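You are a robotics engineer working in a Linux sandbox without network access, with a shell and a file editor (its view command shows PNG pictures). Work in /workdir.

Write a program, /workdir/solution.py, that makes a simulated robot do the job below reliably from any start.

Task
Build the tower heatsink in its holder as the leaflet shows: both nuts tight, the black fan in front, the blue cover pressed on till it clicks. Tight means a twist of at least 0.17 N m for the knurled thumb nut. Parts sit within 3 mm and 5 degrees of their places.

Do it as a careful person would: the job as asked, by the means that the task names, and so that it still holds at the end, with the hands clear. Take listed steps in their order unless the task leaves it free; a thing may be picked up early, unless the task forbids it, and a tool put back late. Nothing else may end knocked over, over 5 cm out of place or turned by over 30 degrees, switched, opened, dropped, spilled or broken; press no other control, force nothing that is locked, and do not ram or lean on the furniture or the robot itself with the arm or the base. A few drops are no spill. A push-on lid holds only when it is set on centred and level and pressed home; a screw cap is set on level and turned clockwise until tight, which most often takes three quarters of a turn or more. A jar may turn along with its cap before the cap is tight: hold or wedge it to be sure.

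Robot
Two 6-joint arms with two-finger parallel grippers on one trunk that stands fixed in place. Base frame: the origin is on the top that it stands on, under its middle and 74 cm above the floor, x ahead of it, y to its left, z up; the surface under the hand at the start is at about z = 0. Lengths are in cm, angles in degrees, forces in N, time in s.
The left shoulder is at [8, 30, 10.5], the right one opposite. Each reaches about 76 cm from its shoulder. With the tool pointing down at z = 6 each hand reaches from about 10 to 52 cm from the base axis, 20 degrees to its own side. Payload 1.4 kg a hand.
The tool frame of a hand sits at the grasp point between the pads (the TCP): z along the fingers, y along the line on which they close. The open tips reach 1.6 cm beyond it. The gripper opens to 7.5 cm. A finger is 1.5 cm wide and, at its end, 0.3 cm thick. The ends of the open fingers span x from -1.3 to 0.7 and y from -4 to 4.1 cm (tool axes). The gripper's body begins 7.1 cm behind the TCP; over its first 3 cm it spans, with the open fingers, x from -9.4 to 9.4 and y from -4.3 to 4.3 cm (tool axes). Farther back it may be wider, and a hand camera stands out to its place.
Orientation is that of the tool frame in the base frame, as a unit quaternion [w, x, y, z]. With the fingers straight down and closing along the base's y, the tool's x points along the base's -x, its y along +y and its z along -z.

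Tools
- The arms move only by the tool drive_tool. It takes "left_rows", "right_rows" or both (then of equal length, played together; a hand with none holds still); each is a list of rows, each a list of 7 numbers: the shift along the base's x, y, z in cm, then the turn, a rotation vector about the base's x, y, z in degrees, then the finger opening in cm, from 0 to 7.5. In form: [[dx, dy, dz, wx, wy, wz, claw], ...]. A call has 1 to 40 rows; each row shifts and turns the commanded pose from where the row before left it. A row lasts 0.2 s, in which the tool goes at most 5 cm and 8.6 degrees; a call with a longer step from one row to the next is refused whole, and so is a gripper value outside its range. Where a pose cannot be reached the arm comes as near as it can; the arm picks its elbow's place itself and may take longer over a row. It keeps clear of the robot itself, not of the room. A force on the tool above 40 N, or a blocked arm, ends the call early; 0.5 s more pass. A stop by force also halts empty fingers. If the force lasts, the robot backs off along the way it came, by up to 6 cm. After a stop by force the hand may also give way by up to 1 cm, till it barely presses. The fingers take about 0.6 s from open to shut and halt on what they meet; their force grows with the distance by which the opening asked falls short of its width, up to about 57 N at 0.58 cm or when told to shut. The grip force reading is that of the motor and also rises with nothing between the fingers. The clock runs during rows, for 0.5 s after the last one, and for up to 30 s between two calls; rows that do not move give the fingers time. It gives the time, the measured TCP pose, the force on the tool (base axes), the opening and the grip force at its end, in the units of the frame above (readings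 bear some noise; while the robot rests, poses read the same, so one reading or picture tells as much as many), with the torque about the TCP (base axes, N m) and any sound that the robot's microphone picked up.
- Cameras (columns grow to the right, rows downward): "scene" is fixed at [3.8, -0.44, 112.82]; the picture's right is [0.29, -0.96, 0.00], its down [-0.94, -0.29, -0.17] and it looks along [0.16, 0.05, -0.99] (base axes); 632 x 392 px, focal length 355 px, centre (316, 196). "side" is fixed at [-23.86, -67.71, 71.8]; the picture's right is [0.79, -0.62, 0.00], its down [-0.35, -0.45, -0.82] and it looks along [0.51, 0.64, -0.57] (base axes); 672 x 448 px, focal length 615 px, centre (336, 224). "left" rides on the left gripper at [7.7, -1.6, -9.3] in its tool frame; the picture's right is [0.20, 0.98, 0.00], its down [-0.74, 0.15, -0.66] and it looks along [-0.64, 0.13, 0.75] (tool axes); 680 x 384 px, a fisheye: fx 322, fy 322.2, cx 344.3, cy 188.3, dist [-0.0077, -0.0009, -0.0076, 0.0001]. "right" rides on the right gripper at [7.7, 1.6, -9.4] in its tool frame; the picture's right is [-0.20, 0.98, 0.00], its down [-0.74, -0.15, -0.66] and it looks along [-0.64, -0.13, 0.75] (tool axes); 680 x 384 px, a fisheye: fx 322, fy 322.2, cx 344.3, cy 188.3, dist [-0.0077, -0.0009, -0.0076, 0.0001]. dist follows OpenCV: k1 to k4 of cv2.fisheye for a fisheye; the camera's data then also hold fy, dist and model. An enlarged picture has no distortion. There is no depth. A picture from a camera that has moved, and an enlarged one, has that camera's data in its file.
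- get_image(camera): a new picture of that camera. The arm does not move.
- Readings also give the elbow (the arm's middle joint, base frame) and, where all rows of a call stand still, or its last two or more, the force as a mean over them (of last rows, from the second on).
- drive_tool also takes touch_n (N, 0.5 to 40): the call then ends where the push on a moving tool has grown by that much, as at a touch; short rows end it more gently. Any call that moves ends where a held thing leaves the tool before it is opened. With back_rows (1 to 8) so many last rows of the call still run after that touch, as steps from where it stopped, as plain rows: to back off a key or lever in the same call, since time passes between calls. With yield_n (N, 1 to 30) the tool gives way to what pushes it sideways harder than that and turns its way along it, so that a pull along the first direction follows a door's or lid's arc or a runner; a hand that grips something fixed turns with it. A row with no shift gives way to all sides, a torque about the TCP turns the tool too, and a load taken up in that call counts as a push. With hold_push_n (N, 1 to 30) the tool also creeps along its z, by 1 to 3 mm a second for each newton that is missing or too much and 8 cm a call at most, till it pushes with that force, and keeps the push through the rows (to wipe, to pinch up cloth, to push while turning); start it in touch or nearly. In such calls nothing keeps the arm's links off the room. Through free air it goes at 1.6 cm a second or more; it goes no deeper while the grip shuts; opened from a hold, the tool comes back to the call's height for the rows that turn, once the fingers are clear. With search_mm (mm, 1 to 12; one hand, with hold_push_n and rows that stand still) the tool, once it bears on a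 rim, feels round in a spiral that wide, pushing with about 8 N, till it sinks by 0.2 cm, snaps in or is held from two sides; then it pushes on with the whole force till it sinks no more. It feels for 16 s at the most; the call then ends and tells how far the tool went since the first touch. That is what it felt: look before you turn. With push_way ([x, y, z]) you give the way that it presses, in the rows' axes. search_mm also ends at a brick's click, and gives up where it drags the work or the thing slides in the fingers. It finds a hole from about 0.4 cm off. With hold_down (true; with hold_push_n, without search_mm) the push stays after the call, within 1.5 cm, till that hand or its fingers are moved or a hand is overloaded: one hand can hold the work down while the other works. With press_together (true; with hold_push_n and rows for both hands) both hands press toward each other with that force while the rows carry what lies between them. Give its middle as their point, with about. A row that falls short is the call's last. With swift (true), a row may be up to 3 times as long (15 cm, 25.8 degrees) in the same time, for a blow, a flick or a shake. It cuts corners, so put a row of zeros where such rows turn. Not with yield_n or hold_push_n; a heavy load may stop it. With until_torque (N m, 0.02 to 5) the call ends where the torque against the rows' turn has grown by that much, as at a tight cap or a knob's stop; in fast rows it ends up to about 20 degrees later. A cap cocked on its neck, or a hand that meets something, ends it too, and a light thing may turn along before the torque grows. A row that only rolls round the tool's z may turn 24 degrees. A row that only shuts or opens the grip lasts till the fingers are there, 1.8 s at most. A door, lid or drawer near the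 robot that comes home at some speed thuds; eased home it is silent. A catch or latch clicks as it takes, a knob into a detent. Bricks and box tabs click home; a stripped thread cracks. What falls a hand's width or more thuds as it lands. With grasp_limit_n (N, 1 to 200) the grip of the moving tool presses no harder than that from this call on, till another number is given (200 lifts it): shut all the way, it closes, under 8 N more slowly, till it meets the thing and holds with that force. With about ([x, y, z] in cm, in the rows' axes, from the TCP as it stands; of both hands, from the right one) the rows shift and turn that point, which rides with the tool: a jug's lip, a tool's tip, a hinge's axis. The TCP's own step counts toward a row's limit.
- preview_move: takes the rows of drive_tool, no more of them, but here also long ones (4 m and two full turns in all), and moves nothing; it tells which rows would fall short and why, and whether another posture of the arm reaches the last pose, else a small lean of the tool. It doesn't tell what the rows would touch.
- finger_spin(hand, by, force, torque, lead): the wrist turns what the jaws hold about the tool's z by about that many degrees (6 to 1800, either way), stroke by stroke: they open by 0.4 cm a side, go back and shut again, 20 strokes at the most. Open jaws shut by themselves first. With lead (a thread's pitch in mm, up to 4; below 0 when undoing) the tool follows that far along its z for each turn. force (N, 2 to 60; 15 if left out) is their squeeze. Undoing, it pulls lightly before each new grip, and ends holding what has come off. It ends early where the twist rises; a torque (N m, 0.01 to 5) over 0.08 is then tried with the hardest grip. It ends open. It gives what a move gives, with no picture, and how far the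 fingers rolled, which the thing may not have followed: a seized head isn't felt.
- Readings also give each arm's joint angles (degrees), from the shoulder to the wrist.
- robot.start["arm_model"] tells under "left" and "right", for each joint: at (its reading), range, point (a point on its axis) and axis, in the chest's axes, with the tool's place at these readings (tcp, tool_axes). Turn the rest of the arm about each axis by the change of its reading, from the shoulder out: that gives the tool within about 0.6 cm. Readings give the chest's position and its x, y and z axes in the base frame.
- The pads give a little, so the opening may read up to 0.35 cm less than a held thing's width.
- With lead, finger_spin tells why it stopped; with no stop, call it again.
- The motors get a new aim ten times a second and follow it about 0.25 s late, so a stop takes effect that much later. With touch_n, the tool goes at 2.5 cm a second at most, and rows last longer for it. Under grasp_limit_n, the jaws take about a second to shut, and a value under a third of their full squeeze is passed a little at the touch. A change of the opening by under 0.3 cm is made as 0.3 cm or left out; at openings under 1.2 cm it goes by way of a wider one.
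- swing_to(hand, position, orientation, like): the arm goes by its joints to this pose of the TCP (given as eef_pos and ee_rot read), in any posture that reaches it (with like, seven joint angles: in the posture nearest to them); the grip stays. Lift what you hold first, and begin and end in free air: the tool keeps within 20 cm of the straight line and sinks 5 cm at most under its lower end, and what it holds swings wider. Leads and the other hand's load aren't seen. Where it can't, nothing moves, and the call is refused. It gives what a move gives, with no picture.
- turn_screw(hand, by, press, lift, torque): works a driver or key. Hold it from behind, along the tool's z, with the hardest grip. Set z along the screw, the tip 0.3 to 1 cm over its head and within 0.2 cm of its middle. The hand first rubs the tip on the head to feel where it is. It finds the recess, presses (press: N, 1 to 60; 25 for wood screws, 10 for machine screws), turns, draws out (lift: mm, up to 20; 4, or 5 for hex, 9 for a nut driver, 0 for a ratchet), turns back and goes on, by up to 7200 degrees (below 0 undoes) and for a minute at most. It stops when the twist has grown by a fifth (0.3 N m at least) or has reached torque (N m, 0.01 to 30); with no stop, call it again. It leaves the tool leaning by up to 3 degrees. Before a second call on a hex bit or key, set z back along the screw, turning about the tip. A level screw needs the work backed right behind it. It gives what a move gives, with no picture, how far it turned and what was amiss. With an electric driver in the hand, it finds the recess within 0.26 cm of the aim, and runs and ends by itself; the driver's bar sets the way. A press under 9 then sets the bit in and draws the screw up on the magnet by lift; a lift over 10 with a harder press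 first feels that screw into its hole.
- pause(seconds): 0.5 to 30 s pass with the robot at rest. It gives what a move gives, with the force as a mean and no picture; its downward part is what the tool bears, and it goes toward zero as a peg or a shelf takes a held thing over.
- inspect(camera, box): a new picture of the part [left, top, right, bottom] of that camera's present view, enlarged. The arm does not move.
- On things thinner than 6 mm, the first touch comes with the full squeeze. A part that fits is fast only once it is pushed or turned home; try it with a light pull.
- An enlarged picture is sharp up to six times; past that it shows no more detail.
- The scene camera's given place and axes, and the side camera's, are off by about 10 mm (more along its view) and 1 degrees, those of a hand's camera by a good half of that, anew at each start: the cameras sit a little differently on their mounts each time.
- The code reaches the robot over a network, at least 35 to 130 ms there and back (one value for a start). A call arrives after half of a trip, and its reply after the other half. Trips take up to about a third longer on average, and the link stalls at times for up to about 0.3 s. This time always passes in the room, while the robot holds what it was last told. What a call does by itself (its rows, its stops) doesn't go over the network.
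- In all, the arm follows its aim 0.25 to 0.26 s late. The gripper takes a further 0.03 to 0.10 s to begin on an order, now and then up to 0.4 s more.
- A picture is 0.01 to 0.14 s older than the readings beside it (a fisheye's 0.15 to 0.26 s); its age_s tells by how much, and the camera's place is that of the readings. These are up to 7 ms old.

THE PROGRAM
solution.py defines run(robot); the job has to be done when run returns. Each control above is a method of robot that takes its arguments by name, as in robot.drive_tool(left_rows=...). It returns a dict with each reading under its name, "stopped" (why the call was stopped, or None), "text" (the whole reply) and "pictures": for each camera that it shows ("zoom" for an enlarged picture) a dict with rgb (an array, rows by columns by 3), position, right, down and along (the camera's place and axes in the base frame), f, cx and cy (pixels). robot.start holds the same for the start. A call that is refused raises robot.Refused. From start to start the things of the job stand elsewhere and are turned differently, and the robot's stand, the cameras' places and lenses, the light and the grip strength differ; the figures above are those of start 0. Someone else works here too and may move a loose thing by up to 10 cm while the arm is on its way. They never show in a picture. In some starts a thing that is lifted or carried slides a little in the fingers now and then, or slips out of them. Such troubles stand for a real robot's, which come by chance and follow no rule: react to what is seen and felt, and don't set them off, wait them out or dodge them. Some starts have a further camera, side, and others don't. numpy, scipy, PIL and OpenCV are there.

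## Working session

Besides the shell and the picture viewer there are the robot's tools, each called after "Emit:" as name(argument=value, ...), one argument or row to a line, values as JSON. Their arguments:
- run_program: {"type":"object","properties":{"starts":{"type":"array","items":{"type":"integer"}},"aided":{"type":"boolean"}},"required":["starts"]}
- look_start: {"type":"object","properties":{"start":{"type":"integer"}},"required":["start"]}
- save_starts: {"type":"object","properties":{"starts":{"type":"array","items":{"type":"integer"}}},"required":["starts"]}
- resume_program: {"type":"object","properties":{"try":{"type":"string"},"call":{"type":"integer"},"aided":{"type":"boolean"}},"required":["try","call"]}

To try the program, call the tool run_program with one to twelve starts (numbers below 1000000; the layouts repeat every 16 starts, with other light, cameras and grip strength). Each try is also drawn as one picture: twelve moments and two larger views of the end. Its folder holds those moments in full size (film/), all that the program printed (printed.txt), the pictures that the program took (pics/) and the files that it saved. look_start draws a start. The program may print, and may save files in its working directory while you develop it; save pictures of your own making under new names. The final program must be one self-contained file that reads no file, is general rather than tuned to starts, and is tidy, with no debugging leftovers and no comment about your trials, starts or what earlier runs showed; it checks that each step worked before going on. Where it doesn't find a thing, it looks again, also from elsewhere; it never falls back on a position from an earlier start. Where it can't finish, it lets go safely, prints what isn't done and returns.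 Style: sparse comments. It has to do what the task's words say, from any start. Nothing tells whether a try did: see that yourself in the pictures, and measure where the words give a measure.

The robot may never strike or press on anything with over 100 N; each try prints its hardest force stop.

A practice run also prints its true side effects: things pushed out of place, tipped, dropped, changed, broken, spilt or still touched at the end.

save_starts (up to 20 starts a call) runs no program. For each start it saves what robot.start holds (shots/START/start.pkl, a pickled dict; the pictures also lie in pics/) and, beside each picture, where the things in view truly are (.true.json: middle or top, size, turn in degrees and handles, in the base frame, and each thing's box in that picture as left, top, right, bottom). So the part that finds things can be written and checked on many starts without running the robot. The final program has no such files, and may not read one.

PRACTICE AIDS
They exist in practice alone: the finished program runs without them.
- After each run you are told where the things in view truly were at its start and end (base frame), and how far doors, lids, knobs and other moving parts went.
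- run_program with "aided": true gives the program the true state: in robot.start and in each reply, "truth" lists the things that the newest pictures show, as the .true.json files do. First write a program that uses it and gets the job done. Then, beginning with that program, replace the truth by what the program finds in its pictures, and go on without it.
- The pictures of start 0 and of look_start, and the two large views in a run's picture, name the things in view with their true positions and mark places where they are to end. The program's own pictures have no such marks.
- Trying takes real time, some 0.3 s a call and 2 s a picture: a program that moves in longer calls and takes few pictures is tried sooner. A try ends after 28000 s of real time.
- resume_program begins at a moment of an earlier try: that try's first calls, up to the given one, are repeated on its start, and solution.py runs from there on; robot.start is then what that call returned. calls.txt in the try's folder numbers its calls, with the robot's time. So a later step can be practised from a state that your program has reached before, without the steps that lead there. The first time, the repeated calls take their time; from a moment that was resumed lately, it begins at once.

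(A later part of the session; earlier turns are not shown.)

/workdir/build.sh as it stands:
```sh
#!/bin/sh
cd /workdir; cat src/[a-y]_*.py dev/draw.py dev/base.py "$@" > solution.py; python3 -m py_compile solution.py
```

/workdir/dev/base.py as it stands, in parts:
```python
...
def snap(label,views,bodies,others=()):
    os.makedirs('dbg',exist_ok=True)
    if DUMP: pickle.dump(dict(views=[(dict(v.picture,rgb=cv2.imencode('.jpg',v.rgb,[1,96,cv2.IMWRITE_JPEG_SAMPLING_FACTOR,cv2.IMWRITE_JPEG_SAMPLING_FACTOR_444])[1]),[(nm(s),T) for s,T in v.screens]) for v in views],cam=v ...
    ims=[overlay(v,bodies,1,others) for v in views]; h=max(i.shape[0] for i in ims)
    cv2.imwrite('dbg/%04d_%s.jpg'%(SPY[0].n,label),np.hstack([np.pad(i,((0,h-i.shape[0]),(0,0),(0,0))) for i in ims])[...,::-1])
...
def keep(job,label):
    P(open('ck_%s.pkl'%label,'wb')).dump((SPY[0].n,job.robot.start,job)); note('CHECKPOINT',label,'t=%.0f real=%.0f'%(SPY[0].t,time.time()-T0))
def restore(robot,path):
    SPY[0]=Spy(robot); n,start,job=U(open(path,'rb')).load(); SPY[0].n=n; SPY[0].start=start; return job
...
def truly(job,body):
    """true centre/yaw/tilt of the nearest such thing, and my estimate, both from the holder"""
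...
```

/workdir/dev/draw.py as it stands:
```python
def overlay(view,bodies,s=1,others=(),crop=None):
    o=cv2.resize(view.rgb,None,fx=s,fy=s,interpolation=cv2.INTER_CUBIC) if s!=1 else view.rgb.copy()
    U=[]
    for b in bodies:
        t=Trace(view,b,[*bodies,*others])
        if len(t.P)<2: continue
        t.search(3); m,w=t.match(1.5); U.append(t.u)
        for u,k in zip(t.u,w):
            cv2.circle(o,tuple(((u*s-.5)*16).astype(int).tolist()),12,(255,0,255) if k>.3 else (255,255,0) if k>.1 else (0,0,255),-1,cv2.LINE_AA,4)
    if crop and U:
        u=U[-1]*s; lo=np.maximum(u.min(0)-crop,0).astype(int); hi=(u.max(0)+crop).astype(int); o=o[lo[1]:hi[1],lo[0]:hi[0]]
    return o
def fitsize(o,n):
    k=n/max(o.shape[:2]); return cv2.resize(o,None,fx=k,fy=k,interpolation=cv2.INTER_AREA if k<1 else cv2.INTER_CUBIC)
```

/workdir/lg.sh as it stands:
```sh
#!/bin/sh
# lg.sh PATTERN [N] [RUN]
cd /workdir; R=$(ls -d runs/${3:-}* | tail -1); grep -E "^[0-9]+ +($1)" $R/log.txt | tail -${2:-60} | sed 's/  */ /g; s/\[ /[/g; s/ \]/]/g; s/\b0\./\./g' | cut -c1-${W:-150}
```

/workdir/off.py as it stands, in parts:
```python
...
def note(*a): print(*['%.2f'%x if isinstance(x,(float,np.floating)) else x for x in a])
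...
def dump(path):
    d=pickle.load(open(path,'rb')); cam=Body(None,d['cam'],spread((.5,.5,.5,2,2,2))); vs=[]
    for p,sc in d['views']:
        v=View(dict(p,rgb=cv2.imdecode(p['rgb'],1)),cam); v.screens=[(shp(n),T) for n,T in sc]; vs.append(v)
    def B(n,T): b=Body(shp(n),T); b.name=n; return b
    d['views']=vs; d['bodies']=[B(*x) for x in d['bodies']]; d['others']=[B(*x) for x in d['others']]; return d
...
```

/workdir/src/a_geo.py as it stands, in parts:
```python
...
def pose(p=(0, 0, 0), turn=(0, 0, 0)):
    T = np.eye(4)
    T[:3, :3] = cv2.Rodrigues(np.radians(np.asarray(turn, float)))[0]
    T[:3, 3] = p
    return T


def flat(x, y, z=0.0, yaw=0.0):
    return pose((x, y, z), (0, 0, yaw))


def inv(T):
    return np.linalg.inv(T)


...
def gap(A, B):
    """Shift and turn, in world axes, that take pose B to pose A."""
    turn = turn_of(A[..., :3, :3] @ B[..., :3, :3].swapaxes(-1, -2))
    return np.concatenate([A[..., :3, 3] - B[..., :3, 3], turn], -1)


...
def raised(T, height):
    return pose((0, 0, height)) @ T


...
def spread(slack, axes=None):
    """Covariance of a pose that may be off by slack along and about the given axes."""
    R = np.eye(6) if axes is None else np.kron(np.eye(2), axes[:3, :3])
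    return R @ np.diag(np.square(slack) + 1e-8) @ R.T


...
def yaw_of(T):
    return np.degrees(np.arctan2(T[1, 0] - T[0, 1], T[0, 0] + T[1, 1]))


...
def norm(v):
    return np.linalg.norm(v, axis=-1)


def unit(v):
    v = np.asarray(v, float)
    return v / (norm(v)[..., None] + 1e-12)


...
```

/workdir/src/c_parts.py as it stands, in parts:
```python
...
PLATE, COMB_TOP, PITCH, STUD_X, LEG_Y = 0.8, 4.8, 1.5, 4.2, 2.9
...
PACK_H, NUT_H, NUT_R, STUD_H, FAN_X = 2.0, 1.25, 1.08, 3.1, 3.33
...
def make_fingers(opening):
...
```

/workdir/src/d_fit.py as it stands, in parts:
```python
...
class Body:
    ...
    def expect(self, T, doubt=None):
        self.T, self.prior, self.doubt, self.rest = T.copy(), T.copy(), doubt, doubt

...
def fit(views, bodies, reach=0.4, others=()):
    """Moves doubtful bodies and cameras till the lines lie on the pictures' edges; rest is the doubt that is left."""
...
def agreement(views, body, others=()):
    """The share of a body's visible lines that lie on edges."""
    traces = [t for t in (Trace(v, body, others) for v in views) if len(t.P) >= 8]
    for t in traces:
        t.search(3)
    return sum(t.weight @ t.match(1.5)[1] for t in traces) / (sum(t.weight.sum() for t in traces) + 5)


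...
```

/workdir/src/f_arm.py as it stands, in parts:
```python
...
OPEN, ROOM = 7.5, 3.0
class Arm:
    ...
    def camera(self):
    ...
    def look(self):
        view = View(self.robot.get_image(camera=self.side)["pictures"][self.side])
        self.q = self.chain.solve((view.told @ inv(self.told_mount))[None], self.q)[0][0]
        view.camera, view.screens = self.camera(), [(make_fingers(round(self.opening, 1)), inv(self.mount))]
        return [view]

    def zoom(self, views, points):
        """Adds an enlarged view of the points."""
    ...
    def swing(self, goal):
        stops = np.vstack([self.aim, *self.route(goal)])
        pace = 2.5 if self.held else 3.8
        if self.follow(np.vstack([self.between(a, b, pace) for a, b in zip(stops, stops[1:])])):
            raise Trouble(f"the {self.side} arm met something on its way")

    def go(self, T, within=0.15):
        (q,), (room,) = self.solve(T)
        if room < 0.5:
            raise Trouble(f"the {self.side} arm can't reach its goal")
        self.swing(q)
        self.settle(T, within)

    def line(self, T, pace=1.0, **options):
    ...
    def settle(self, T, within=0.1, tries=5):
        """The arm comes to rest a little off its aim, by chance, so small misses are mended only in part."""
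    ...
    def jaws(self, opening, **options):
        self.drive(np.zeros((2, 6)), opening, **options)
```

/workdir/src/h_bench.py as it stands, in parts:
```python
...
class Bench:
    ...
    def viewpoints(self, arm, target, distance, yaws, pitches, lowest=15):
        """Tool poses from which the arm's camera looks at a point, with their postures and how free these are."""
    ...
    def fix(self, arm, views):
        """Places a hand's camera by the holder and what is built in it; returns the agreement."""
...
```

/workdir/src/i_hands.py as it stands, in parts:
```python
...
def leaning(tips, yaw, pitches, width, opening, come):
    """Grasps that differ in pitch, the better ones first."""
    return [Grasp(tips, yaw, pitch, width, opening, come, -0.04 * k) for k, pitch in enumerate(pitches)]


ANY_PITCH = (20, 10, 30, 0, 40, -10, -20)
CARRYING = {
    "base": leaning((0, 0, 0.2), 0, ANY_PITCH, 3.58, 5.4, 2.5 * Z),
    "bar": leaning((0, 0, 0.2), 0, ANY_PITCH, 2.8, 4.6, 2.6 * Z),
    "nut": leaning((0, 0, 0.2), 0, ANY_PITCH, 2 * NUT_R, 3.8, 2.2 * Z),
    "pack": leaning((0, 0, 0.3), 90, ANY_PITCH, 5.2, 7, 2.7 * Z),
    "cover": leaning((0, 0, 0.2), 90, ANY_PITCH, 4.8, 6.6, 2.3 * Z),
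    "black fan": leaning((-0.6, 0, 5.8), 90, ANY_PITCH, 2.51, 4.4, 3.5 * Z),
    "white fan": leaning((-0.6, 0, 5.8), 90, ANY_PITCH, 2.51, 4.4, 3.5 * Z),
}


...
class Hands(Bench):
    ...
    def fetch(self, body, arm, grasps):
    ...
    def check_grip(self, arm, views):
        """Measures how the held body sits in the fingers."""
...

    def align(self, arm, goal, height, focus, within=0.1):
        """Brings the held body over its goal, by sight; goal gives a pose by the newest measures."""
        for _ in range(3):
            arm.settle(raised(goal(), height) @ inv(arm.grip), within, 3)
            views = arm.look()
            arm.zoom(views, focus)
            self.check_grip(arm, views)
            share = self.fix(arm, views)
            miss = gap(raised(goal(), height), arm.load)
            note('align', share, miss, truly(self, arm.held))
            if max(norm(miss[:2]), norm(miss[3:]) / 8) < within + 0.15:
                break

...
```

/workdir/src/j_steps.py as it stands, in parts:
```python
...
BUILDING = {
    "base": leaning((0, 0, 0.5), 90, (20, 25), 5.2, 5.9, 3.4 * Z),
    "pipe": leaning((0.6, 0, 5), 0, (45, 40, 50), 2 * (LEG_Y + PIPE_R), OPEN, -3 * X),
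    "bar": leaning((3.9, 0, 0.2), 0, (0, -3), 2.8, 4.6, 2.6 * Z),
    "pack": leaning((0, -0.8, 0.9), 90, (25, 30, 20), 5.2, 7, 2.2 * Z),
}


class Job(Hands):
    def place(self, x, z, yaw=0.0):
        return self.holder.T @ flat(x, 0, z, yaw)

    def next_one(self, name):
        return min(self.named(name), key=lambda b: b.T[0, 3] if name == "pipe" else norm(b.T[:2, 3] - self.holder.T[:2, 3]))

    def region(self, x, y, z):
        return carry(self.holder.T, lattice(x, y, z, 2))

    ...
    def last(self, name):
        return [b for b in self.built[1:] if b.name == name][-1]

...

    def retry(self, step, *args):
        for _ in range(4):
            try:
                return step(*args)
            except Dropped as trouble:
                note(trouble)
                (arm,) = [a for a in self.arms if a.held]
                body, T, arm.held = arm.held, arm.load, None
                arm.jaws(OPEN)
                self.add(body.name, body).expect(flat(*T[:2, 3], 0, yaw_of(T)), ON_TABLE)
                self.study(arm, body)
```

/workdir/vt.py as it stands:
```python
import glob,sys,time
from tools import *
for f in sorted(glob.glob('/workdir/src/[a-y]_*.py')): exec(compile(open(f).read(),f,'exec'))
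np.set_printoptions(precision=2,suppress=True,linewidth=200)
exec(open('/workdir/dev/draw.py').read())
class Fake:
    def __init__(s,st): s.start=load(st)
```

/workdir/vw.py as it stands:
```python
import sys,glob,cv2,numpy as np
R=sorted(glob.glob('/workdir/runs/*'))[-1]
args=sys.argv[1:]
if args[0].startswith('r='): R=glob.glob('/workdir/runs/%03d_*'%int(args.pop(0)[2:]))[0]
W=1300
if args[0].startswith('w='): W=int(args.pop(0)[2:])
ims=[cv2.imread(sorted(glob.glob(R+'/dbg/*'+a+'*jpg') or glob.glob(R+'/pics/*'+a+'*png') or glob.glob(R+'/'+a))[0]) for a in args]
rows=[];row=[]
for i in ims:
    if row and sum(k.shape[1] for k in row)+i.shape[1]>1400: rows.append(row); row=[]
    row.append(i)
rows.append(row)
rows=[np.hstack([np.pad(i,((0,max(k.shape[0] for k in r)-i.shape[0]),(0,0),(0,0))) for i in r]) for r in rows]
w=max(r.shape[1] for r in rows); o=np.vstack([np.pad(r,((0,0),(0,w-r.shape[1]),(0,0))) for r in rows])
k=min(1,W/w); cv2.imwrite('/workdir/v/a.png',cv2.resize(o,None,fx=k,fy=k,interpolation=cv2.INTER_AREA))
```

```bash
cd /workdir && python3 - <<'E'
s=open('src/i_hands.py').read()
s=s.replace('''    "black fan": leaning((-0.6, 0, 5.8), 90, ANY_PITCH, 2.51, 4.4, 3.5 * Z),
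    "white fan": leaning((-0.6, 0, 5.8), 90, ANY_PITCH, 2.51, 4.4, 3.5 * Z),
}
''','''}
CARRYING["black fan"] = CARRYING["white fan"] = [
    g for yaw in (90, -90) for g in leaning((-0.6, 0, 5.6), yaw, ANY_PITCH, 2.51, 4.4, 3.5 * Z)]
''')
s=s.replace('''            views = arm.look()
            arm.zoom(views, focus)
            self.check_grip(arm, views)
            share = self.fix(arm, views)
''','''            share = self.watch(arm, focus) if "fan" in arm.held.name else self.sight(arm, focus)
''')
s=s.replace('''    def align(self''','''    def sight(self, arm, focus):
        views = arm.look()
        arm.zoom(views, focus)
        self.check_grip(arm, views)
        return self.fix(arm, views)

    def bring_watcher(self, arm, target):
        T, q = self.viewpoints(arm.other, target, 24, range(-45, 46, 15), range(-10, 31, 10))
        aim = (T @ arm.other.mount)[:, :3, 2]
        note('watchers', len(q))
        arm.other.jaws(OPEN)
        arm.other.swing(q[norm(aim - unit([0, -1, -0.8])).argmin()])

    def watch(self, arm, focus):
        """Measures with the other hand's camera where the held body is."""
        views, body = arm.other.look(), arm.held
        arm.other.zoom(views, focus)
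        body.expect(arm.load, spread((0.3, 0.3, 0.2, 1, 1, 1)))
        wide = views[0].camera
        for view in views:
            view.screens = [*view.screens, (make_fingers(round(arm.opening, 1)), inv(wide.T) @ arm.T)]
        self.things.append(body)
        self.fix(arm.other, views)
        self.things.remove(body)
        fit(views, [*self.built, body], 0.4, self.things)
        share = agreement(views, body, self.built)
        note('watch', share, gap(body.T, body.prior), np.sqrt(np.diag(body.rest)))
        snap('watch', views, [*self.built, body])
        arm.grip = inv(arm.T) @ body.T
        return share

    def align(self''')
open('src/i_hands.py','w').write(s)
s=open('src/j_steps.py').read()
s=s.replace('''5.2, 7, 2.2 * Z),
}''','''5.2, 7, 2.2 * Z),
    "black fan": leaning((-0.6, 0.7, 5.6), 90, (45, 50, 40), 2.51, 4.4, 3.5 * Z),
    "white fan": leaning((-0.6, -0.7, 5.6), -90, (50, 45, 55), 2.51, 4.4, 3.5 * Z),
    "cover": leaning((0, 0.4, 0.35), 90, (30, 35, 25), 4.8, 6.6, 2.2 * Z),
}''')
s=s.replace('''    def retry(self''','''    def set_fan(self, name, side):
        arm, yaw = self.right, 90 + 90 * side
        self.fetch(self.next_one(name), arm, BUILDING[name])
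        keep(self, 'held_' + name[:5])
        focus = self.region((side * 1, side * 5.2), (-4.5, 4.5), (11, 21))

        def goal():
            T = self.last("pack").T
            return flat(*T[:2, 3], 0, yaw_of(T)) @ flat(side * FAN_X, 0, COMB_TOP, yaw)

        arm.go(raised(goal(), 4 * PACK_H + 1.5) @ inv(arm.grip), 0.3)
        self.bring_watcher(arm, self.place(side * 2, 14)[:3, 3])
        self.align(arm, goal, 4 * PACK_H + 1.0, focus)
        keep(self, 'over_' + name[:5])

    def retry(self''')
open('src/j_steps.py','w').write(s)
E
cat > dev/t2.py <<'E'
def run(robot):
    j=restore(robot,'/workdir/runs/025_start3/ck_pack3.pkl'); arm=j.right; self=j
    j.retry(j.set_fan,'black fan',-1)
    v=j.left.look(); j.left.zoom(v,j.region((-3,-1),(3.5,4.5),(12.5,15))); snap('rib',v[1:],[])
E
./build.sh dev/t2.py
```

```text
(no output)
```

Emit:
resume_program(
  try="025_start3",
  call=486,
  aided=true,
)

```text
start 3: the program ran to its end; ended at 1224 s after 27 calls; force stops 0; side effects: tw fan front is still touched; picture: runs/027_start3/film.png
truly, at the start (base frame, cm): copper base block middle [28.2, 19.4, 1.6], turned 58.0 degrees; looped heat pipe middle [40.6, 18.5, 7.0], turned -90.0 degrees; looped heat pipe middle [44.4, 18.5, 7.0], turned -90.0 degrees; looped heat pipe middle [48.4, 18.5, 7.0], turned -90.0 degrees; clamp bar middle [60.1, 26.3, 0.9], turned -110.0 degrees; fin pack middle [18.6, -14.3, 1.0], turned 95.0 degrees; fin pack middle [23.1, -40.1, 1.0], turned -98.0 degrees; fin pack middle [16.2, -1.3, 1.0], turned -49.0 degrees; fin pack middle [36.5, -43.7, 1.0], turned -40.0 degrees; slide-on fan middle [35.1, -26.2, 4.2], turned -116.0 degrees; slide-on fan middle [44.8, -31.8, 4.2], turned -128.0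 degrees; knurled thumb nut middle [25.6, -1.1, 0.7], turned -63.0 degrees; knurled thumb nut middle [33.5, 6.2, 0.7], turned -114.0 degrees; top cover middle [45.5, 1.7, 0.7], turned -105.0 degrees; carton middle [48.0, 43.5, 4.5], turned 0.0 degrees; tower heatsink leaflet middle [62.2, -10.5, 13.3], turned -91.0 degrees
truly, at the end (base frame, cm): copper base block middle [37.0, -10.5, 2.4], turned 89.0 degrees; looped heat pipe middle [38.5, -10.5, 7.6], turned -90.0 degrees; looped heat pipe middle [37.0, -10.5, 7.6], turned -90.0 degrees; looped heat pipe middle [35.5, -10.5, 7.6], turned -90.0 degrees; clamp bar middle [37.0, -10.5, 3.1], turned 89.0 degrees; fin pack middle [37.0, -10.5, 5.8], turned 90.0 degrees; fin pack middle [37.0, -10.5, 9.8], turned 90.0 degrees; fin pack middle [37.0, -10.5, 7.8], turned -90.0 degrees; fin pack middle [37.0, -10.5, 11.8], turned 90.0 degrees; slide-on fan middle [33.5, -10.2, 18.0], turned -91.0 degrees; slide-on fan middle [44.8, -31.8, 4.2], turned -128.0 degrees; knurled thumb nut middle [32.8, -10.4, 3.7], turned -69.0 degrees; knurled thumb nut middle [41.2, -10.6, 3.7], turned 79.0 degrees; top cover middle [45.5, 1.7, 0.7], turned -105.0 degrees; tower heatsink leaflet middle [62.2, -10.5, 13.3], turned -91.0 degrees
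```

```bash
cd /workdir && ./lg.sh "." 90; python3 vw.py w=1100 _watch _rib _grip
```

```text
489 study black fan 1.60 .63 [-.09 -.07 -. -. -. -.78] .57 [.24 .39 -. -. -. .26]
491 study black fan 1.60 .59 [.04 .16 -. -. -. .64]
493 grasp miss [.06 -.04 -.01 -.11 -.22 -.]
494 width 2.43 2.51
496 grip black fan .46 [-.08 -.05 -.02 -.07 .11 -.29] .48 [-.11 -.06 -.02 . -.07 -.48]
496 CHECKPOINT held_black t=1199 real=11
497 watchers 4
505 fix left .18 .69 [-.04 -.05 -.03 -.01 -.04 .04]
505 watch .56 [.2 -.36 -.07 -.4 -.2 .63] [.05 .06 .03 .2 .17 .59]
505 align .56 [-.09 .3 .13 .4 .07 -.63] TRUE [-3.3 -.1 17.9] yaw -90.0 tilt 0 | mine [-3.25 -.22 17.82] -89.5 .4
511 fix left .11 .68 [-.01 -.01 -.01 . -.02 .04]
511 watch .60 [-.01 .04 .04 .03 -.1 .59] [.05 .05 .02 .2 .16 .58]
511 align .60 [.02 -.1 -.04 .15 .03 -.31] TRUE [-3.5 .3 18.] yaw -91.0 tilt 0 | mine [-3.36 .15 17.99] -89.8 .2
511 CHECKPOINT over_black t=1222 real=33
```

View /workdir/v/a.png

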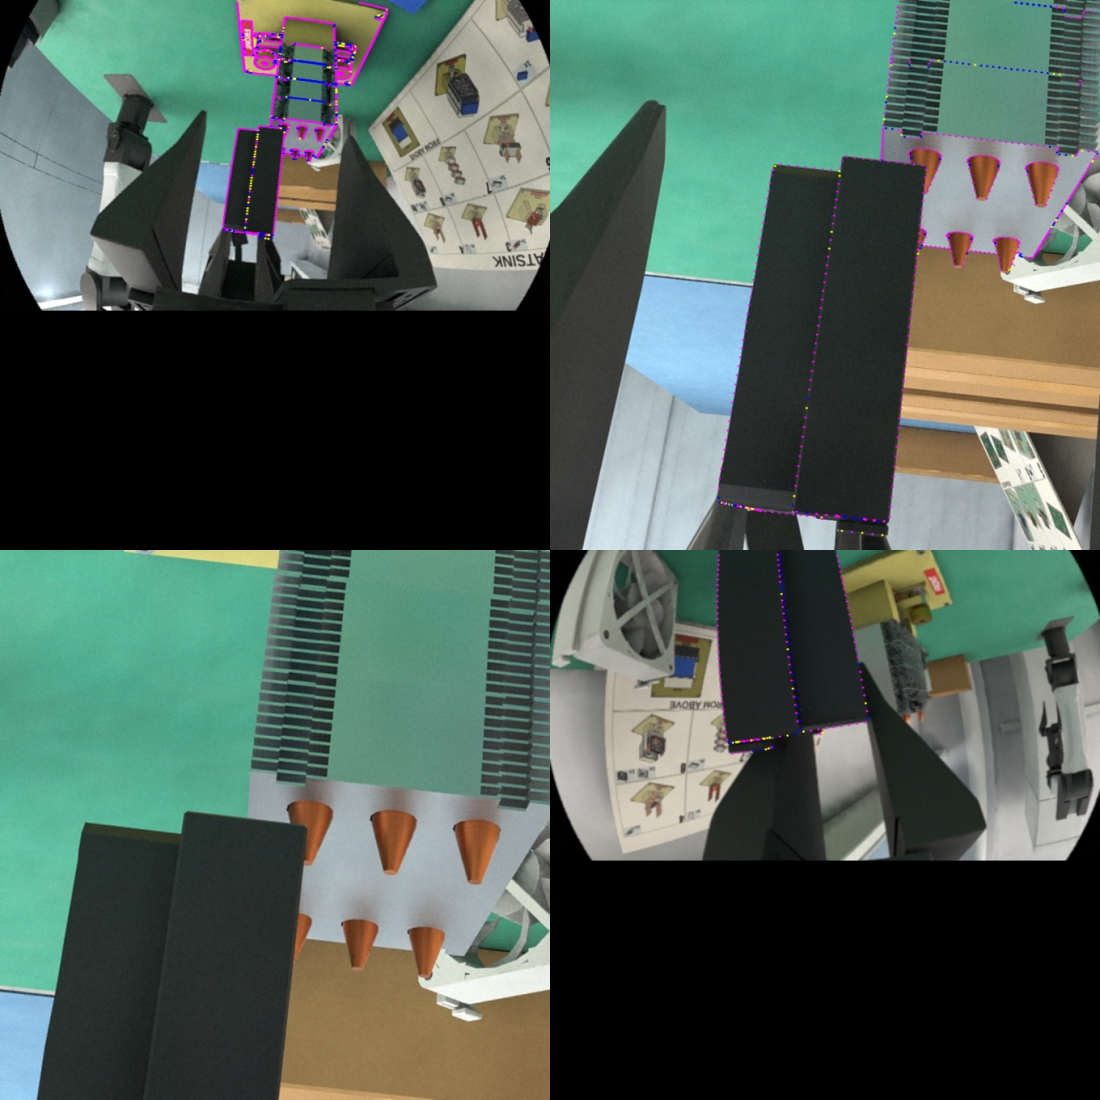

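```bash
cd /workdir && cat > dev/t2.py <<'E'
def run(robot):
    j=restore(robot,'/workdir/runs/025_start3/ck_pack3.pkl'); arm=j.right; self=j
    j.retry(j.set_fan,'white fan',1)
    eye=j.left; target=j.place(2,14)[:3,3]
    Ts,qs=[],[]
    for far in (20,25,30):
        T,q=j.viewpoints(eye,target,far,range(-60,61,15),range(-10,61,10)); Ts+=list(T); qs+=list(q)
    aim=(np.array(Ts)@eye.mount)[:,:3,2]; az=np.degrees(np.arctan2(aim[:,1],aim[:,0])); el=np.degrees(np.arcsin(-aim[:,2]))
    note(len(qs),sorted(set(zip((az/10).round().astype(int).tolist(),(el/10).round().astype(int).tolist()))))
    focus = self.region((1, 5.2), (-4.5, 4.5), (11, 21))
    for a,e in ((-10,5),(-10,35),(-45,10),(-45,40)):
        k=np.hypot(az-a,el-e).argmin(); eye.swing(qs[k]); j.watch(arm,focus); note('view',az[k],el[k],truly(j,arm.held))
        for y in (-4,4):
            v=eye.look(); eye.zoom(v,j.region((1.5,2.5),(y-.3,y+.3),(13,14.5))); snap('rib',v[1:],[])
E
./build.sh dev/t2.py
```

```text
(no output)
```

Emit:
resume_program(
  try="025_start3",
  call=486,
  aided=true,
)

```text
start 3: the program ran to its end; ended at 1278 s after 64 calls; force stops 0; side effects: tw fan rear is still touched; picture: runs/028_start3/film.png
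truly, at the start (base frame, cm): copper base block middle [28.2, 19.4, 1.6], turned 58.0 degrees; looped heat pipe middle [40.6, 18.5, 7.0], turned -90.0 degrees; looped heat pipe middle [44.4, 18.5, 7.0], turned -90.0 degrees; looped heat pipe middle [48.4, 18.5, 7.0], turned -90.0 degrees; clamp bar middle [60.1, 26.3, 0.9], turned -110.0 degrees; fin pack middle [18.6, -14.3, 1.0], turned 95.0 degrees; fin pack middle [23.1, -40.1, 1.0], turned -98.0 degrees; fin pack middle [16.2, -1.3, 1.0], turned -49.0 degrees; fin pack middle [36.5, -43.7, 1.0], turned -40.0 degrees; slide-on fan middle [35.1, -26.2, 4.2], turned -116.0 degrees; slide-on fan middle [44.8, -31.8, 4.2], turned -128.0 degrees; knurled thumb nut middle [25.6, -1.1, 0.7], turned -63.0 degrees; knurled thumb nut middle [33.5, 6.2, 0.7], turned -114.0 degrees; top cover middle [45.5, 1.7, 0.7], turned -105.0 degrees; carton middle [48.0, 43.5, 4.5], turned 0.0 degrees; tower heatsink leaflet middle [62.2, -10.5, 13.3], turned -91.0 degrees
truly, at the end (base frame, cm): copper base block middle [37.0, -10.5, 2.4], turned 89.0 degrees; looped heat pipe middle [38.5, -10.5, 7.6], turned -90.0 degrees; looped heat pipe middle [37.0, -10.5, 7.6], turned -90.0 degrees; looped heat pipe middle [35.5, -10.5, 7.6], turned -90.0 degrees; clamp bar middle [37.0, -10.5, 3.1], turned 89.0 degrees; fin pack middle [37.0, -10.5, 5.8], turned 90.0 degrees; fin pack middle [37.0, -10.5, 9.8], turned 90.0 degrees; fin pack middle [37.0, -10.5, 7.8], turned -90.0 degrees; fin pack middle [37.0, -10.5, 11.8], turned 90.0 degrees; slide-on fan middle [35.1, -26.2, 4.2], turned -116.0 degrees; slide-on fan middle [40.2, -10.2, 18.0], turned 91.0 degrees; knurled thumb nut middle [32.8, -10.4, 3.7], turned -69.0 degrees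; knurled thumb nut middle [41.2, -10.6, 3.7], turned 79.0 degrees; top cover middle [45.5, 1.7, 0.7], turned -105.0 degrees; tower heatsink leaflet middle [62.2, -10.5, 13.3], turned -91.0 degrees
```

```bash
cd /workdir && W=400 ./lg.sh "." 90; python3 - <<'E'
import glob,cv2,numpy as np
R=sorted(glob.glob('/workdir/runs/*'))[-1]
ims=[cv2.imread(f) for f in sorted(glob.glob(R+'/dbg/*rib.jpg'))]
ims=[i[140:540,140:540] for i in ims]
cv2.imwrite('v/a.png',np.vstack([np.hstack(ims[0::2][:3]),np.hstack(ims[1::2][:3])]))
E
```

```text
486 relay white fan right .48 [14. -3.] -120.00
489 study white fan 1.60 .73 [-.02 -.06 -. -. -. -.59]
491 study white fan 1.60 .62 [-.09 -.07 -. -. . .54]
493 grasp miss [.08 -. -.07 -.09 -.32 .]
494 width 2.43 2.51
496 grip white fan .53 [-.1 -.04 .08 -.09 -.01 .09] .55 [-.12 -.06 .1 .05 -.1 .16]
498 lower True [-.14 .02 .06 .73 .54 .01] [-.6 .5 3.2]
501 study white fan 1.60 .80 [-.09 -.04 -. -. . .19]
504 study white fan 1.60 .79 [-.07 -.06 -. -. . -.17]
506 study white fan 1.60 .67 [-.11 .11 -. -. . .41] .62 [-.72 .45 -. -. . .26]
509 grasp miss [-.06 .01 .1 -.22 -.15 -.18]
510 width 2.45 2.51
512 grip white fan .55 [-.04 .06 -.07 -.15 .03 .62] .62 [-.1 .1 -.06 -.52 -.57 .65]
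512 CHECKPOINT held_white t=1237 real=47
513 watchers 5
519 fix left .17 .66 [.01 -.03 -.02 -. -. .06]
519 watch .57 [.14 -.36 -.02 .41 .12 .1] [.03 .05 .03 .2 .16 .15]
519 align .57 [-.15 .43 .05 -.15 -.01 -.23] TRUE [3.4 -.2 18.] yaw 90.0 tilt 0 | mine [3.49 -.4 17.9] -90.0 .2
522 fix left .11 .67 [-. -.01 -.01 -.01 -.01 .02]
522 watch .57 [. -. -.01 -.06 .08 .04] [.03 .05 .03 .19 .15 .14]
522 align .57 [.01 -.07 .08 -.29 -.12 -.46] TRUE [3.2 .3 18.] yaw 90.0 tilt 0 | mine [3.33 .07 17.87] -89.7 .3
522 CHECKPOINT over_white t=1257 real=73
522 49 [(-9, -1), (-9, 0), (-9, 1), (-7, -1), (-7, 0), (-7, 1), (-7, 2), (-6, -1), (-6, 0), (-6, 1), (-6, 2), (-4, -1), (-4, 0), (-4, 1), (-4, 2), (-3, -1), (-3, 0), (-3, 1), (-3, 2), (-1, -1), (-1, 0), (-1, 1), (-1, 2), (0, -1), (0, 0)]
525 fix left .16 .53 [-.06 -.05 .06 -.01 .13 -.07]
525 watch .40 [.32 -.06 -.04 -.08 .11 1.23] [.06 .03 .02 .18 .53 .31]
525 view -13.40 9.33 TRUE [3.2 .3 17.9] yaw 90.0 tilt 0 | mine [3.66 .02 17.83] -88.5 .3
532 fix left .15 .53 [.02 -.01 .05 -.06 .02 -.02]
532 watch .39 [-.25 .05 .04 -.02 .52 1.3] [.05 .03 .02 .14 .29 .28]
532 view -13.06 19.25 TRUE [3.2 .3 17.9] yaw 90.0 tilt 0 | mine [3.44 .06 17.87] -87.2 .8
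539 fix left .17 .47 [-.01 -.04 -.03 .01 .07 -.08]
539 watch .47 [-.13 .22 .02 .1 -.63 -1.68] [.04 .04 .02 .17 .23 .19]
539 view -43.40 9.33 TRUE [3.2 .3 17.9] yaw 90.0 tilt 0 | mine [3.27 .27 17.88] -88.9 .3
546 fix left .15 .45 [-.02 -.03 -. -.09 .02 -.07]
546 watch .43 [.1 -.06 -.05 -.08 -.1 -.82] [.04 .04 .03 .17 .21 .19]
546 view -43.06 19.25 TRUE [3.2 .3 17.9] yaw 90.0 tilt 0 | mine [3.37 .22 17.83] -89.7 .2
```

View /workdir/v/a.png

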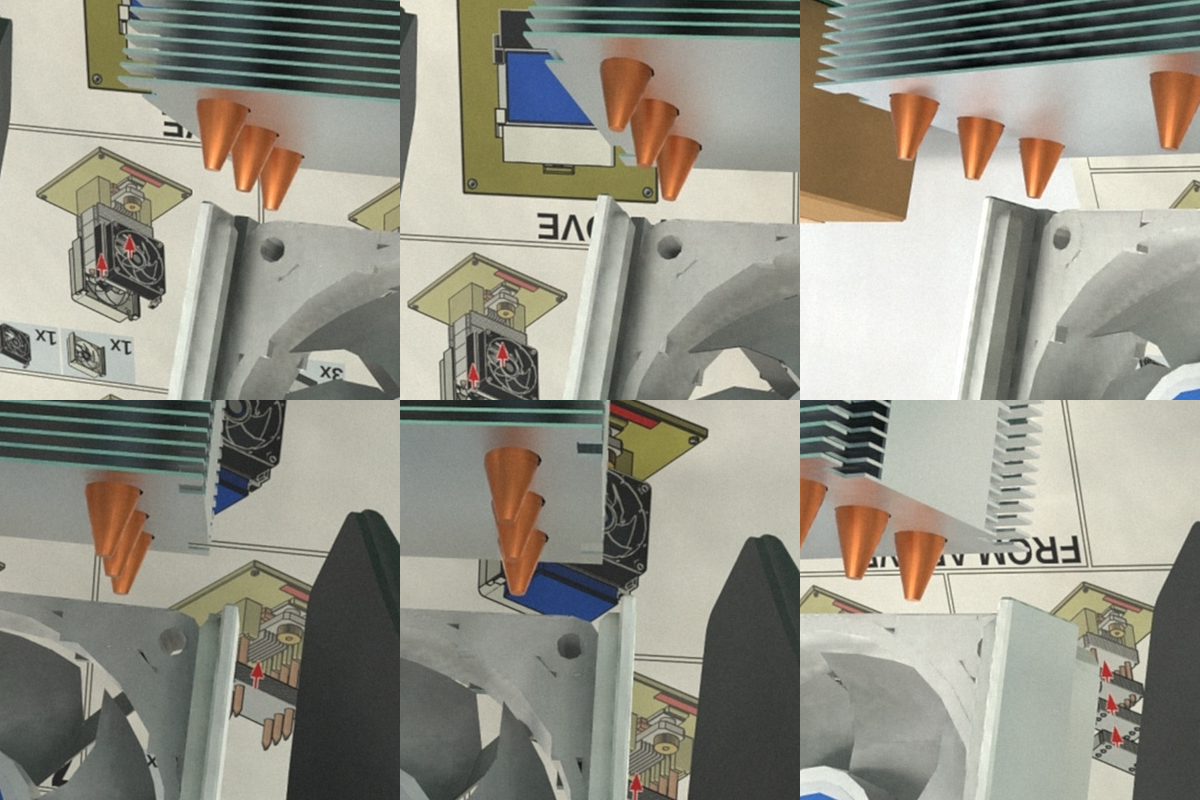

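```bash
cd /workdir && cat > d8.py <<'E'
exec(open('off.py').read())
ds=[dump(f) for f in sorted(glob.glob('runs/028*/dbg/*watch.pkl'))[1:]]
fan=ds[0]['bodies'][-1]; fan.expect(fan.T,spread((.3,.3,.3,1,1,1)))
views=[v for d in ds for v in d['views']]
for v in views: v.camera.doubt=None
fit(views,[fan],0.3,ds[0]['bodies'][:-1])
h=ds[0]['bodies'][0].T
print(gap(inv(h)@fan.T,flat(3.33,0,13.8,180)))
ims=[overlay(ds[k]['views'][1],[fan],2,ds[0]['bodies'][:-1],crop=20) for k in (2,4)]
ims=[fitsize(i,800)[::-1,::-1] for i in ims]; H=max(i.shape[0] for i in ims)
cv2.imwrite('v/a.png',np.hstack([np.pad(i,((0,H-i.shape[0]),(0,0),(0,0))) for i in ims])[...,::-1])
E
python3 d8.py
```

```text
[-0.03  0.15 -0.08  0.25  0.54  1.38]
```

View /workdir/v/a.png

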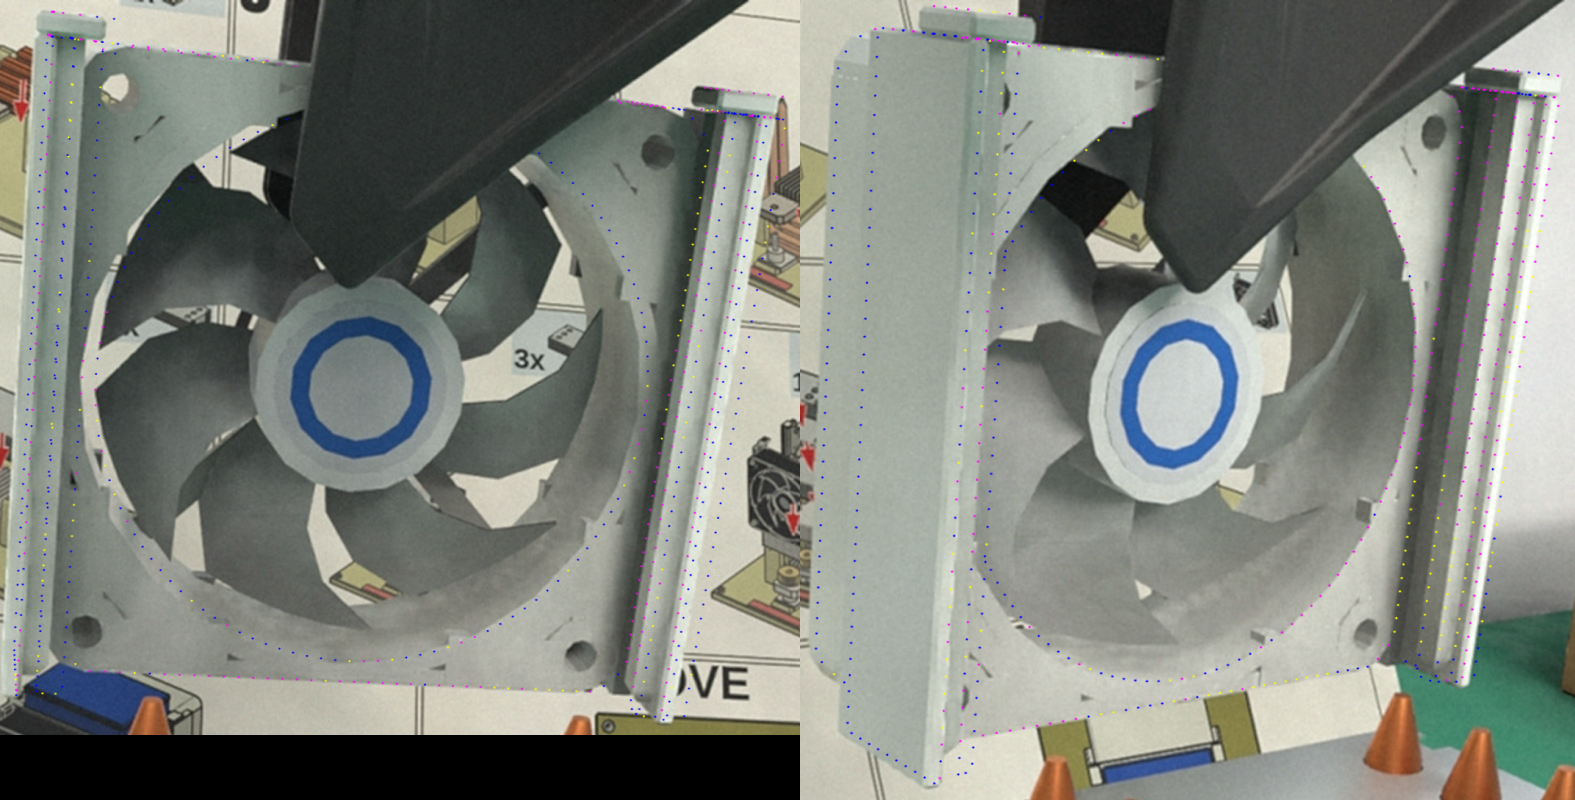

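```bash
cd /workdir && cat > dev/t2.py <<'E'
def run(robot):
    j=restore(robot,'/workdir/runs/028_start3/ck_over_white.pkl'); arm=j.right; self=j
    T=j.place(FAN_X,12.8,180)
    arm.grip=inv(arm.T)@pose((-.1,.2,.05))@arm.load
    for d in [(0,0,0),(.15,0,0),(0,.15,0),(-.15,0,0),(0,-.15,0),(.3,0,0),(0,.3,0),(-.3,0,0),(0,-.3,0),(0,0,2),(0,0,-2)]:
        S=pose((*d[:2],0))@T@flat(0,0,0,d[2])@inv(arm.grip)
        arm.line(raised(S,0.8)); arm.line(raised(S,0.25)); arm.settle(raised(S,0.25),0.06,4); a=gap(arm.load,T)
        arm.line(raised(S,-0.5),0.15); b=gap(arm.load,T); f=arm.force
        if b[2]<-.1: arm.line(raised(S,-1.2),0.15)
        note(d,a[[0,1,2,5]],b[[0,1,2,5]],f,gap(arm.load,T)[[0,1,2,5]],arm.force)
        if d==(0,0,0): j.watch(arm,self.region((1, 5.2), (-4.5, 4.5), (11, 21))) if 0 else j.left.look(); note(truly(j,arm.held))
        arm.line(raised(S,0.7),0.3)
E
./build.sh dev/t2.py
```

```text
(no output)
```

Emit:
resume_program(
  try="028_start3",
  call=522,
  aided=true,
)

```text
start 3: the program ran to its end; ended at 1403 s after 97 calls; force stops 0; side effects: tw fan rear is still touched; picture: runs/029_start3/film.png
truly, at the start (base frame, cm): copper base block middle [28.2, 19.4, 1.6], turned 58.0 degrees; looped heat pipe middle [40.6, 18.5, 7.0], turned -90.0 degrees; looped heat pipe middle [44.4, 18.5, 7.0], turned -90.0 degrees; looped heat pipe middle [48.4, 18.5, 7.0], turned -90.0 degrees; clamp bar middle [60.1, 26.3, 0.9], turned -110.0 degrees; fin pack middle [18.6, -14.3, 1.0], turned 95.0 degrees; fin pack middle [23.1, -40.1, 1.0], turned -98.0 degrees; fin pack middle [16.2, -1.3, 1.0], turned -49.0 degrees; fin pack middle [36.5, -43.7, 1.0], turned -40.0 degrees; slide-on fan middle [35.1, -26.2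, 4.2], turned -116.0 degrees; slide-on fan middle [44.8, -31.8, 4.2], turned -128.0 degrees; knurled thumb nut middle [25.6, -1.1, 0.7], turned -63.0 degrees; knurled thumb nut middle [33.5, 6.2, 0.7], turned -114.0 degrees; top cover middle [45.5, 1.7, 0.7], turned -105.0 degrees; carton middle [48.0, 43.5, 4.5], turned 0.0 degrees; tower heatsink leaflet middle [62.2, -10.5, 13.3], turned -91.0 degrees
truly, at the end (base frame, cm): copper base block middle [37.0, -10.6, 2.5], turned 90.0 degrees; looped heat pipe middle [38.5, -10.8, 7.7], turned -90.0 degrees; looped heat pipe middle [37.0, -10.8, 7.7], turned -90.0 degrees; looped heat pipe middle [35.5, -10.8, 7.7], turned -90.0 degrees; clamp bar middle [37.1, -10.6, 3.2], turned 90.0 degrees; fin pack middle [37.0, -10.7, 6.0], turned 90.0 degrees; fin pack middle [37.0, -11.0, 10.0], turned 89.0 degrees; fin pack middle [37.0, -10.8, 8.0], turned -90.0 degrees; fin pack middle [37.0, -11.2, 12.1], turned 89.0 degrees; slide-on fan middle [35.1, -26.2, 4.2], turned -116.0 degrees; slide-on fan middle [40.2, -10.4, 17.0], turned 88.0 degrees; knurled thumb nut middle [32.8, -10.7, 3.8], turned -68.0 degrees; knurled thumb nut middle [41.2, -10.7, 3.8], turned 80.0 degrees; top cover middle [45.5, 1.7, 0.7], turned -105.0 degrees; tower heatsink leaflet middle [62.2, -10.5, 13.3], turned -91.0 degrees
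```

```bash
cd /workdir && W=400 ./lg.sh "." 90
```

```text
529 (0, 0, 0) [-.11 .33 .53 -.01] [-.08 .56 .34 .03] [-1.55 -6.62 22.74] [-.08 .56 .34 .03] [-1.55 -6.62 22.74]
530 TRUE [3.2 .7 17.] yaw 90.0 tilt 1 | mine [3.23 .41 17.29] -90.0 2.2
538 (.15, 0, 0) [.27 .4 .46 .05] [.1 .52 .17 .01] [-1.95 -3.14 22.22] [.1 .52 .17 .01] [-1.95 -3.14 22.22]
546 (0, .15, 0) [.15 .37 .35 .02] [. .45 -.07 .1] [-.69 -2.43 23.8] [. .45 -.07 .1] [-.69 -2.43 23.8]
555 (-.15, 0, 0) [-.04 .28 .31 .18] [-.17 .18 -.17 -.09] [.09 -.27 24.4] [-.18 .35 -.42 -.25] [-.3 -2.39 33.25]
564 (0, -.15, 0) [-.04 -.45 .08 .19] [.03 -.47 -.13 .15] [2.28 3.73 9.12] [.02 -.29 -.31 -.13] [1.01 3.32 15.68]
573 (.3, 0, 0) [.11 -.29 .13 -.13] [.19 -.26 -.24 -.15] [1.46 2.93 8.33] [.25 .01 -.44 -.24] [.34 1.38 14.46]
582 (0, .3, 0) [.07 .08 .16 -.12] [.02 .14 -.3 -.08] [2.26 2.29 5.84] [.07 .23 -.49 -.54] [.59 .91 11.23]
591 (-.3, 0, 0) [-.12 .1 .27 .18] [-.16 .15 -.34 .21] [3.34 3.29 4.62] [-.1 .26 -.47 .04] [1.96 1.72 13.17]
600 (0, -.3, 0) [-.11 -.02 .25 -.02] [-.11 -.1 -.31 .07] [1.99 5.66 5.41] [-.05 -.07 -.38 -.22] [.97 4.62 14.44]
609 (0, 0, 2) [. -.13 .17 1.8] [.03 -.1 -.28 1.82] [2.21 4.65 7.69] [.06 -.05 -.42 1.87] [.12 2.95 15.56]
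618 (0, 0, -2) [-.06 -.2 .21 -1.98] [-. -.18 -.33 -2.14] [2.14 3.28 7.97] [.06 .01 -.5 -2.29] [.71 2.12 14.99]
```

```bash
cd /workdir && grep -E "^(52[3-9]) " runs/029_start3/moves.txt | cut -c1-150; ls runs/029_start3/film runs/029_start3/pics | tail -22 | tr '\n' ' '; python3 - <<'E'
import cv2,glob
i=cv2.imread('/workdir/runs/029_start3/film.png'); print(i.shape)
a=cv2.imread(sorted(glob.glob('/workdir/runs/029_start3/pics/*left.png'))[-1])
a=cv2.resize(a[::-1,::-1][60:300,200:480],None,fx=2.5,fy=2.5,interpolation=cv2.INTER_CUBIC)
cv2.imwrite('/workdir/v/a.png',a)
E
```

```text
523 drive t1258 r n3 d[ 0.1  -0.23 -0.24  0.05 -0.07  0.16] c0.00  -> p[ 40.92 -10.35  21.2 ] F[1.61 0.36 0.5 ] M[0.04 0.   0.01] o2.43 g53  
524 drive t1259 r n3 d[ 0.    0.   -0.55  0.   -0.   -0.  ] c0.00  -> p[ 40.89 -10.38  20.59] F[2.44 0.36 0.54] M[-0.01  0.04 -0.01] o2.43 g53  
525 drive t1260 r n3 d[ 0.1  -0.04 -0.59 -0.06 -0.61  0.02] c0.00  -> p[ 40.87 -10.33  20.42] F[-0.92 -0.33  3.85] M[-0.22  0.09 -0.02] o2.43 g53  
526 drive t1261 r n3 d[ 0.11 -0.08 -0.41 -0.32 -0.02  0.09] c0.00  -> p[ 40.88 -10.28  20.32] F[ 0.98 -1.11  9.88] M[-0.47  0.23  0.04] o2.43 g53  
527 drive t1262 r n3 d[ 0.09 -0.11 -0.29 -0.81 -0.16  0.09] c0.00  -> p[ 40.88 -10.22  20.25] F[-2.04 -1.75  9.01] M[-0.25  0.25  0.01] o2.43 g53  
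528 drive t1264 r n3 d[ 0.09 -0.16 -0.24 -0.92 -0.05 -0.01] c0.00  -> p[ 40.92 -10.22  20.2 ] F[-0.68 -2.41 11.86] M[-0.11  0.26  0.04] o2.43 g53  
529 drive t1266 r n7 d[ 0.    0.01 -0.75  0.   -0.   -0.  ] c0.00  -> p[ 40.88 -10.11  20.02] F[-1.55 -6.62 22.74] M[-0.44  0.5   0.14] o2.43 g53  
runs/029_start3/film: 00_1184s.png 01_1184s.png 02_1250s.png 03_1250s.png 04_1250s.png 05_1316s.png 06_1316s.png 07_1386s.png 08_1386s.png 09_1386s.png 10_1403s.png 11_1403s.png  runs/029_start3/pics: 582_zoom.json 582_zoom.png 590_left.json 590_left.png (1000, 1280, 3)
```

View /workdir/v/a.png

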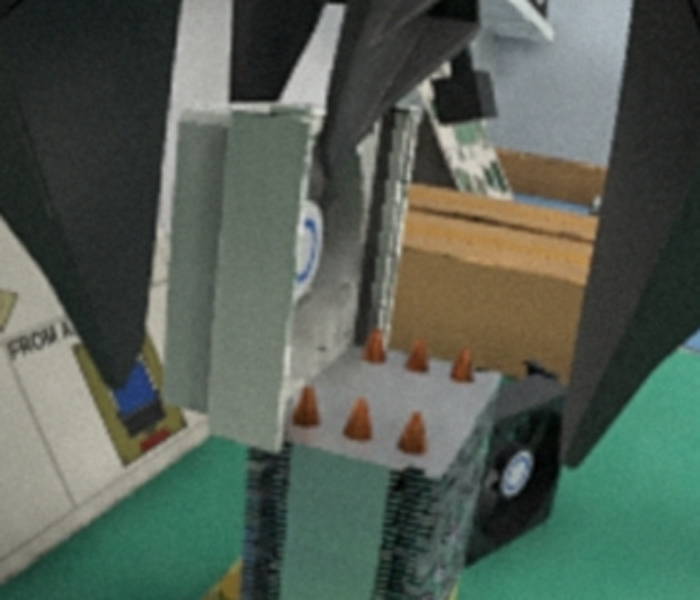

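```bash
cd /workdir && grep -E "^(51[2-9]|52[0-5]) " runs/028_start3/moves.txt | cut -c1-150; sed -n '1,3p' runs/028_start3/calls.txt; tail -3 runs/028_start3/calls.txt;  sed -n '1,3p' runs/029_start3/calls.txt; grep -nE "^52[0-4] " runs/028_start3/calls.txt runs/029_start3/calls.txt; head -3 runs/028_start3/moves.txt | cut -c1-140
```

```text
513 drive t1243 r n21 d[ 26.64  -7.6    9.11   9.23   4.26 -60.77] c0.00  -> p[ 41.09 -10.87  21.12] F[-2.   -0.55 -2.37] M[-0.01 -0.01 -0.02] o2.43 g
514 drive t1245 l n2 d[0. 0. 0. 0. 0. 0.] c7.50  -> p[ 6.11 53.39 18.04] F[-0.22  0.02 -0.12] M[ 0.02  0.   -0.01] o7.49 g0  
515 drive t1251 l n28 d[  30.    -52.39   -0.81   -2.93  -12.67 -171.88] c7.50  -> p[35.89  0.95 17.23] F[-1.99  1.2  -1.17] M[0.04 0.02 0.04] o7.49 g
516 drive t1252 r n3 d[ 0.   0.  -0.5  0.  -0.  -0. ] c0.00  -> p[ 41.12 -10.77  20.64] F[-1.05 -0.4  -1.98] M[-0.01  0.01  0.03] o2.43 g53  
517 drive t1254 r n3 d[-0.02  0.05  0.02  0.1   0.09  0.11] c0.00  -> p[ 41.05 -10.64  20.66] F[ 0.81  0.23 -0.27] M[ 0.02  0.02 -0.02] o2.43 g53  
520 drive t1257 r n3 d[-0.17  0.44  0.04 -0.38 -0.16 -0.32] c0.00  -> p[ 40.89 -10.17  20.65] F[ 1.08  0.06 -0.15] M[-0.03  0.01 -0.01] o2.43 g52  
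523 drive t1263 l n11 d[ -8.28  -7.25  -1.88  -4.15 -12.54  59.32] c7.50  -> p[27.73 -6.17 15.46] F[-0.45  0.82 -0.05] M[ 0.01  0.01 -0.02] o7.49 g0  
1 2.0 s drive_tool
2 6.0 s drive_tool
3 8.2 s drive_tool
548 1277.3 s inspect
549 1277.4 s get_image
550 1277.5 s inspect
1 2.0 s drive_tool
2 6.0 s drive_tool
3 8.2 s drive_tool
runs/028_start3/calls.txt:520:520 1256.8 s drive_tool
runs/028_start3/calls.txt:521:521 1256.9 s get_image
runs/028_start3/calls.txt:522:522 1257.1 s inspect
runs/028_start3/calls.txt:523:523 1262.8 s drive_tool
runs/028_start3/calls.txt:524:524 1262.9 s get_image
runs/029_start3/calls.txt:520:520 1256.1 s drive_tool
runs/029_start3/calls.txt:521:521 1256.2 s get_image
runs/029_start3/calls.txt:522:522 1256.3 s inspect
runs/029_start3/calls.txt:523:523 1257.6 s drive_tool
runs/029_start3/calls.txt:524:524 1258.8 s drive_tool
# relay white fan right 0.48 [14. -3.] -120.00
487 drive t1187 r n2 d[0. 0. 0. 0. 0. 0.] c4.40  -> p[ 37.19 -11.89  15.67] F[-0.78 -0.23 -0.24] M[-0.01  0.01 -0.05] o4.38 g0  
488 drive t1190 r n9 d[  2.66 -24.16   1.51 -10.14   3.63 -37.84] c4.40  -> p[ 39.86 -36.08  17.13] F[-1.54  0.34 -0.66] M[0.01 0.   0.02] o
```

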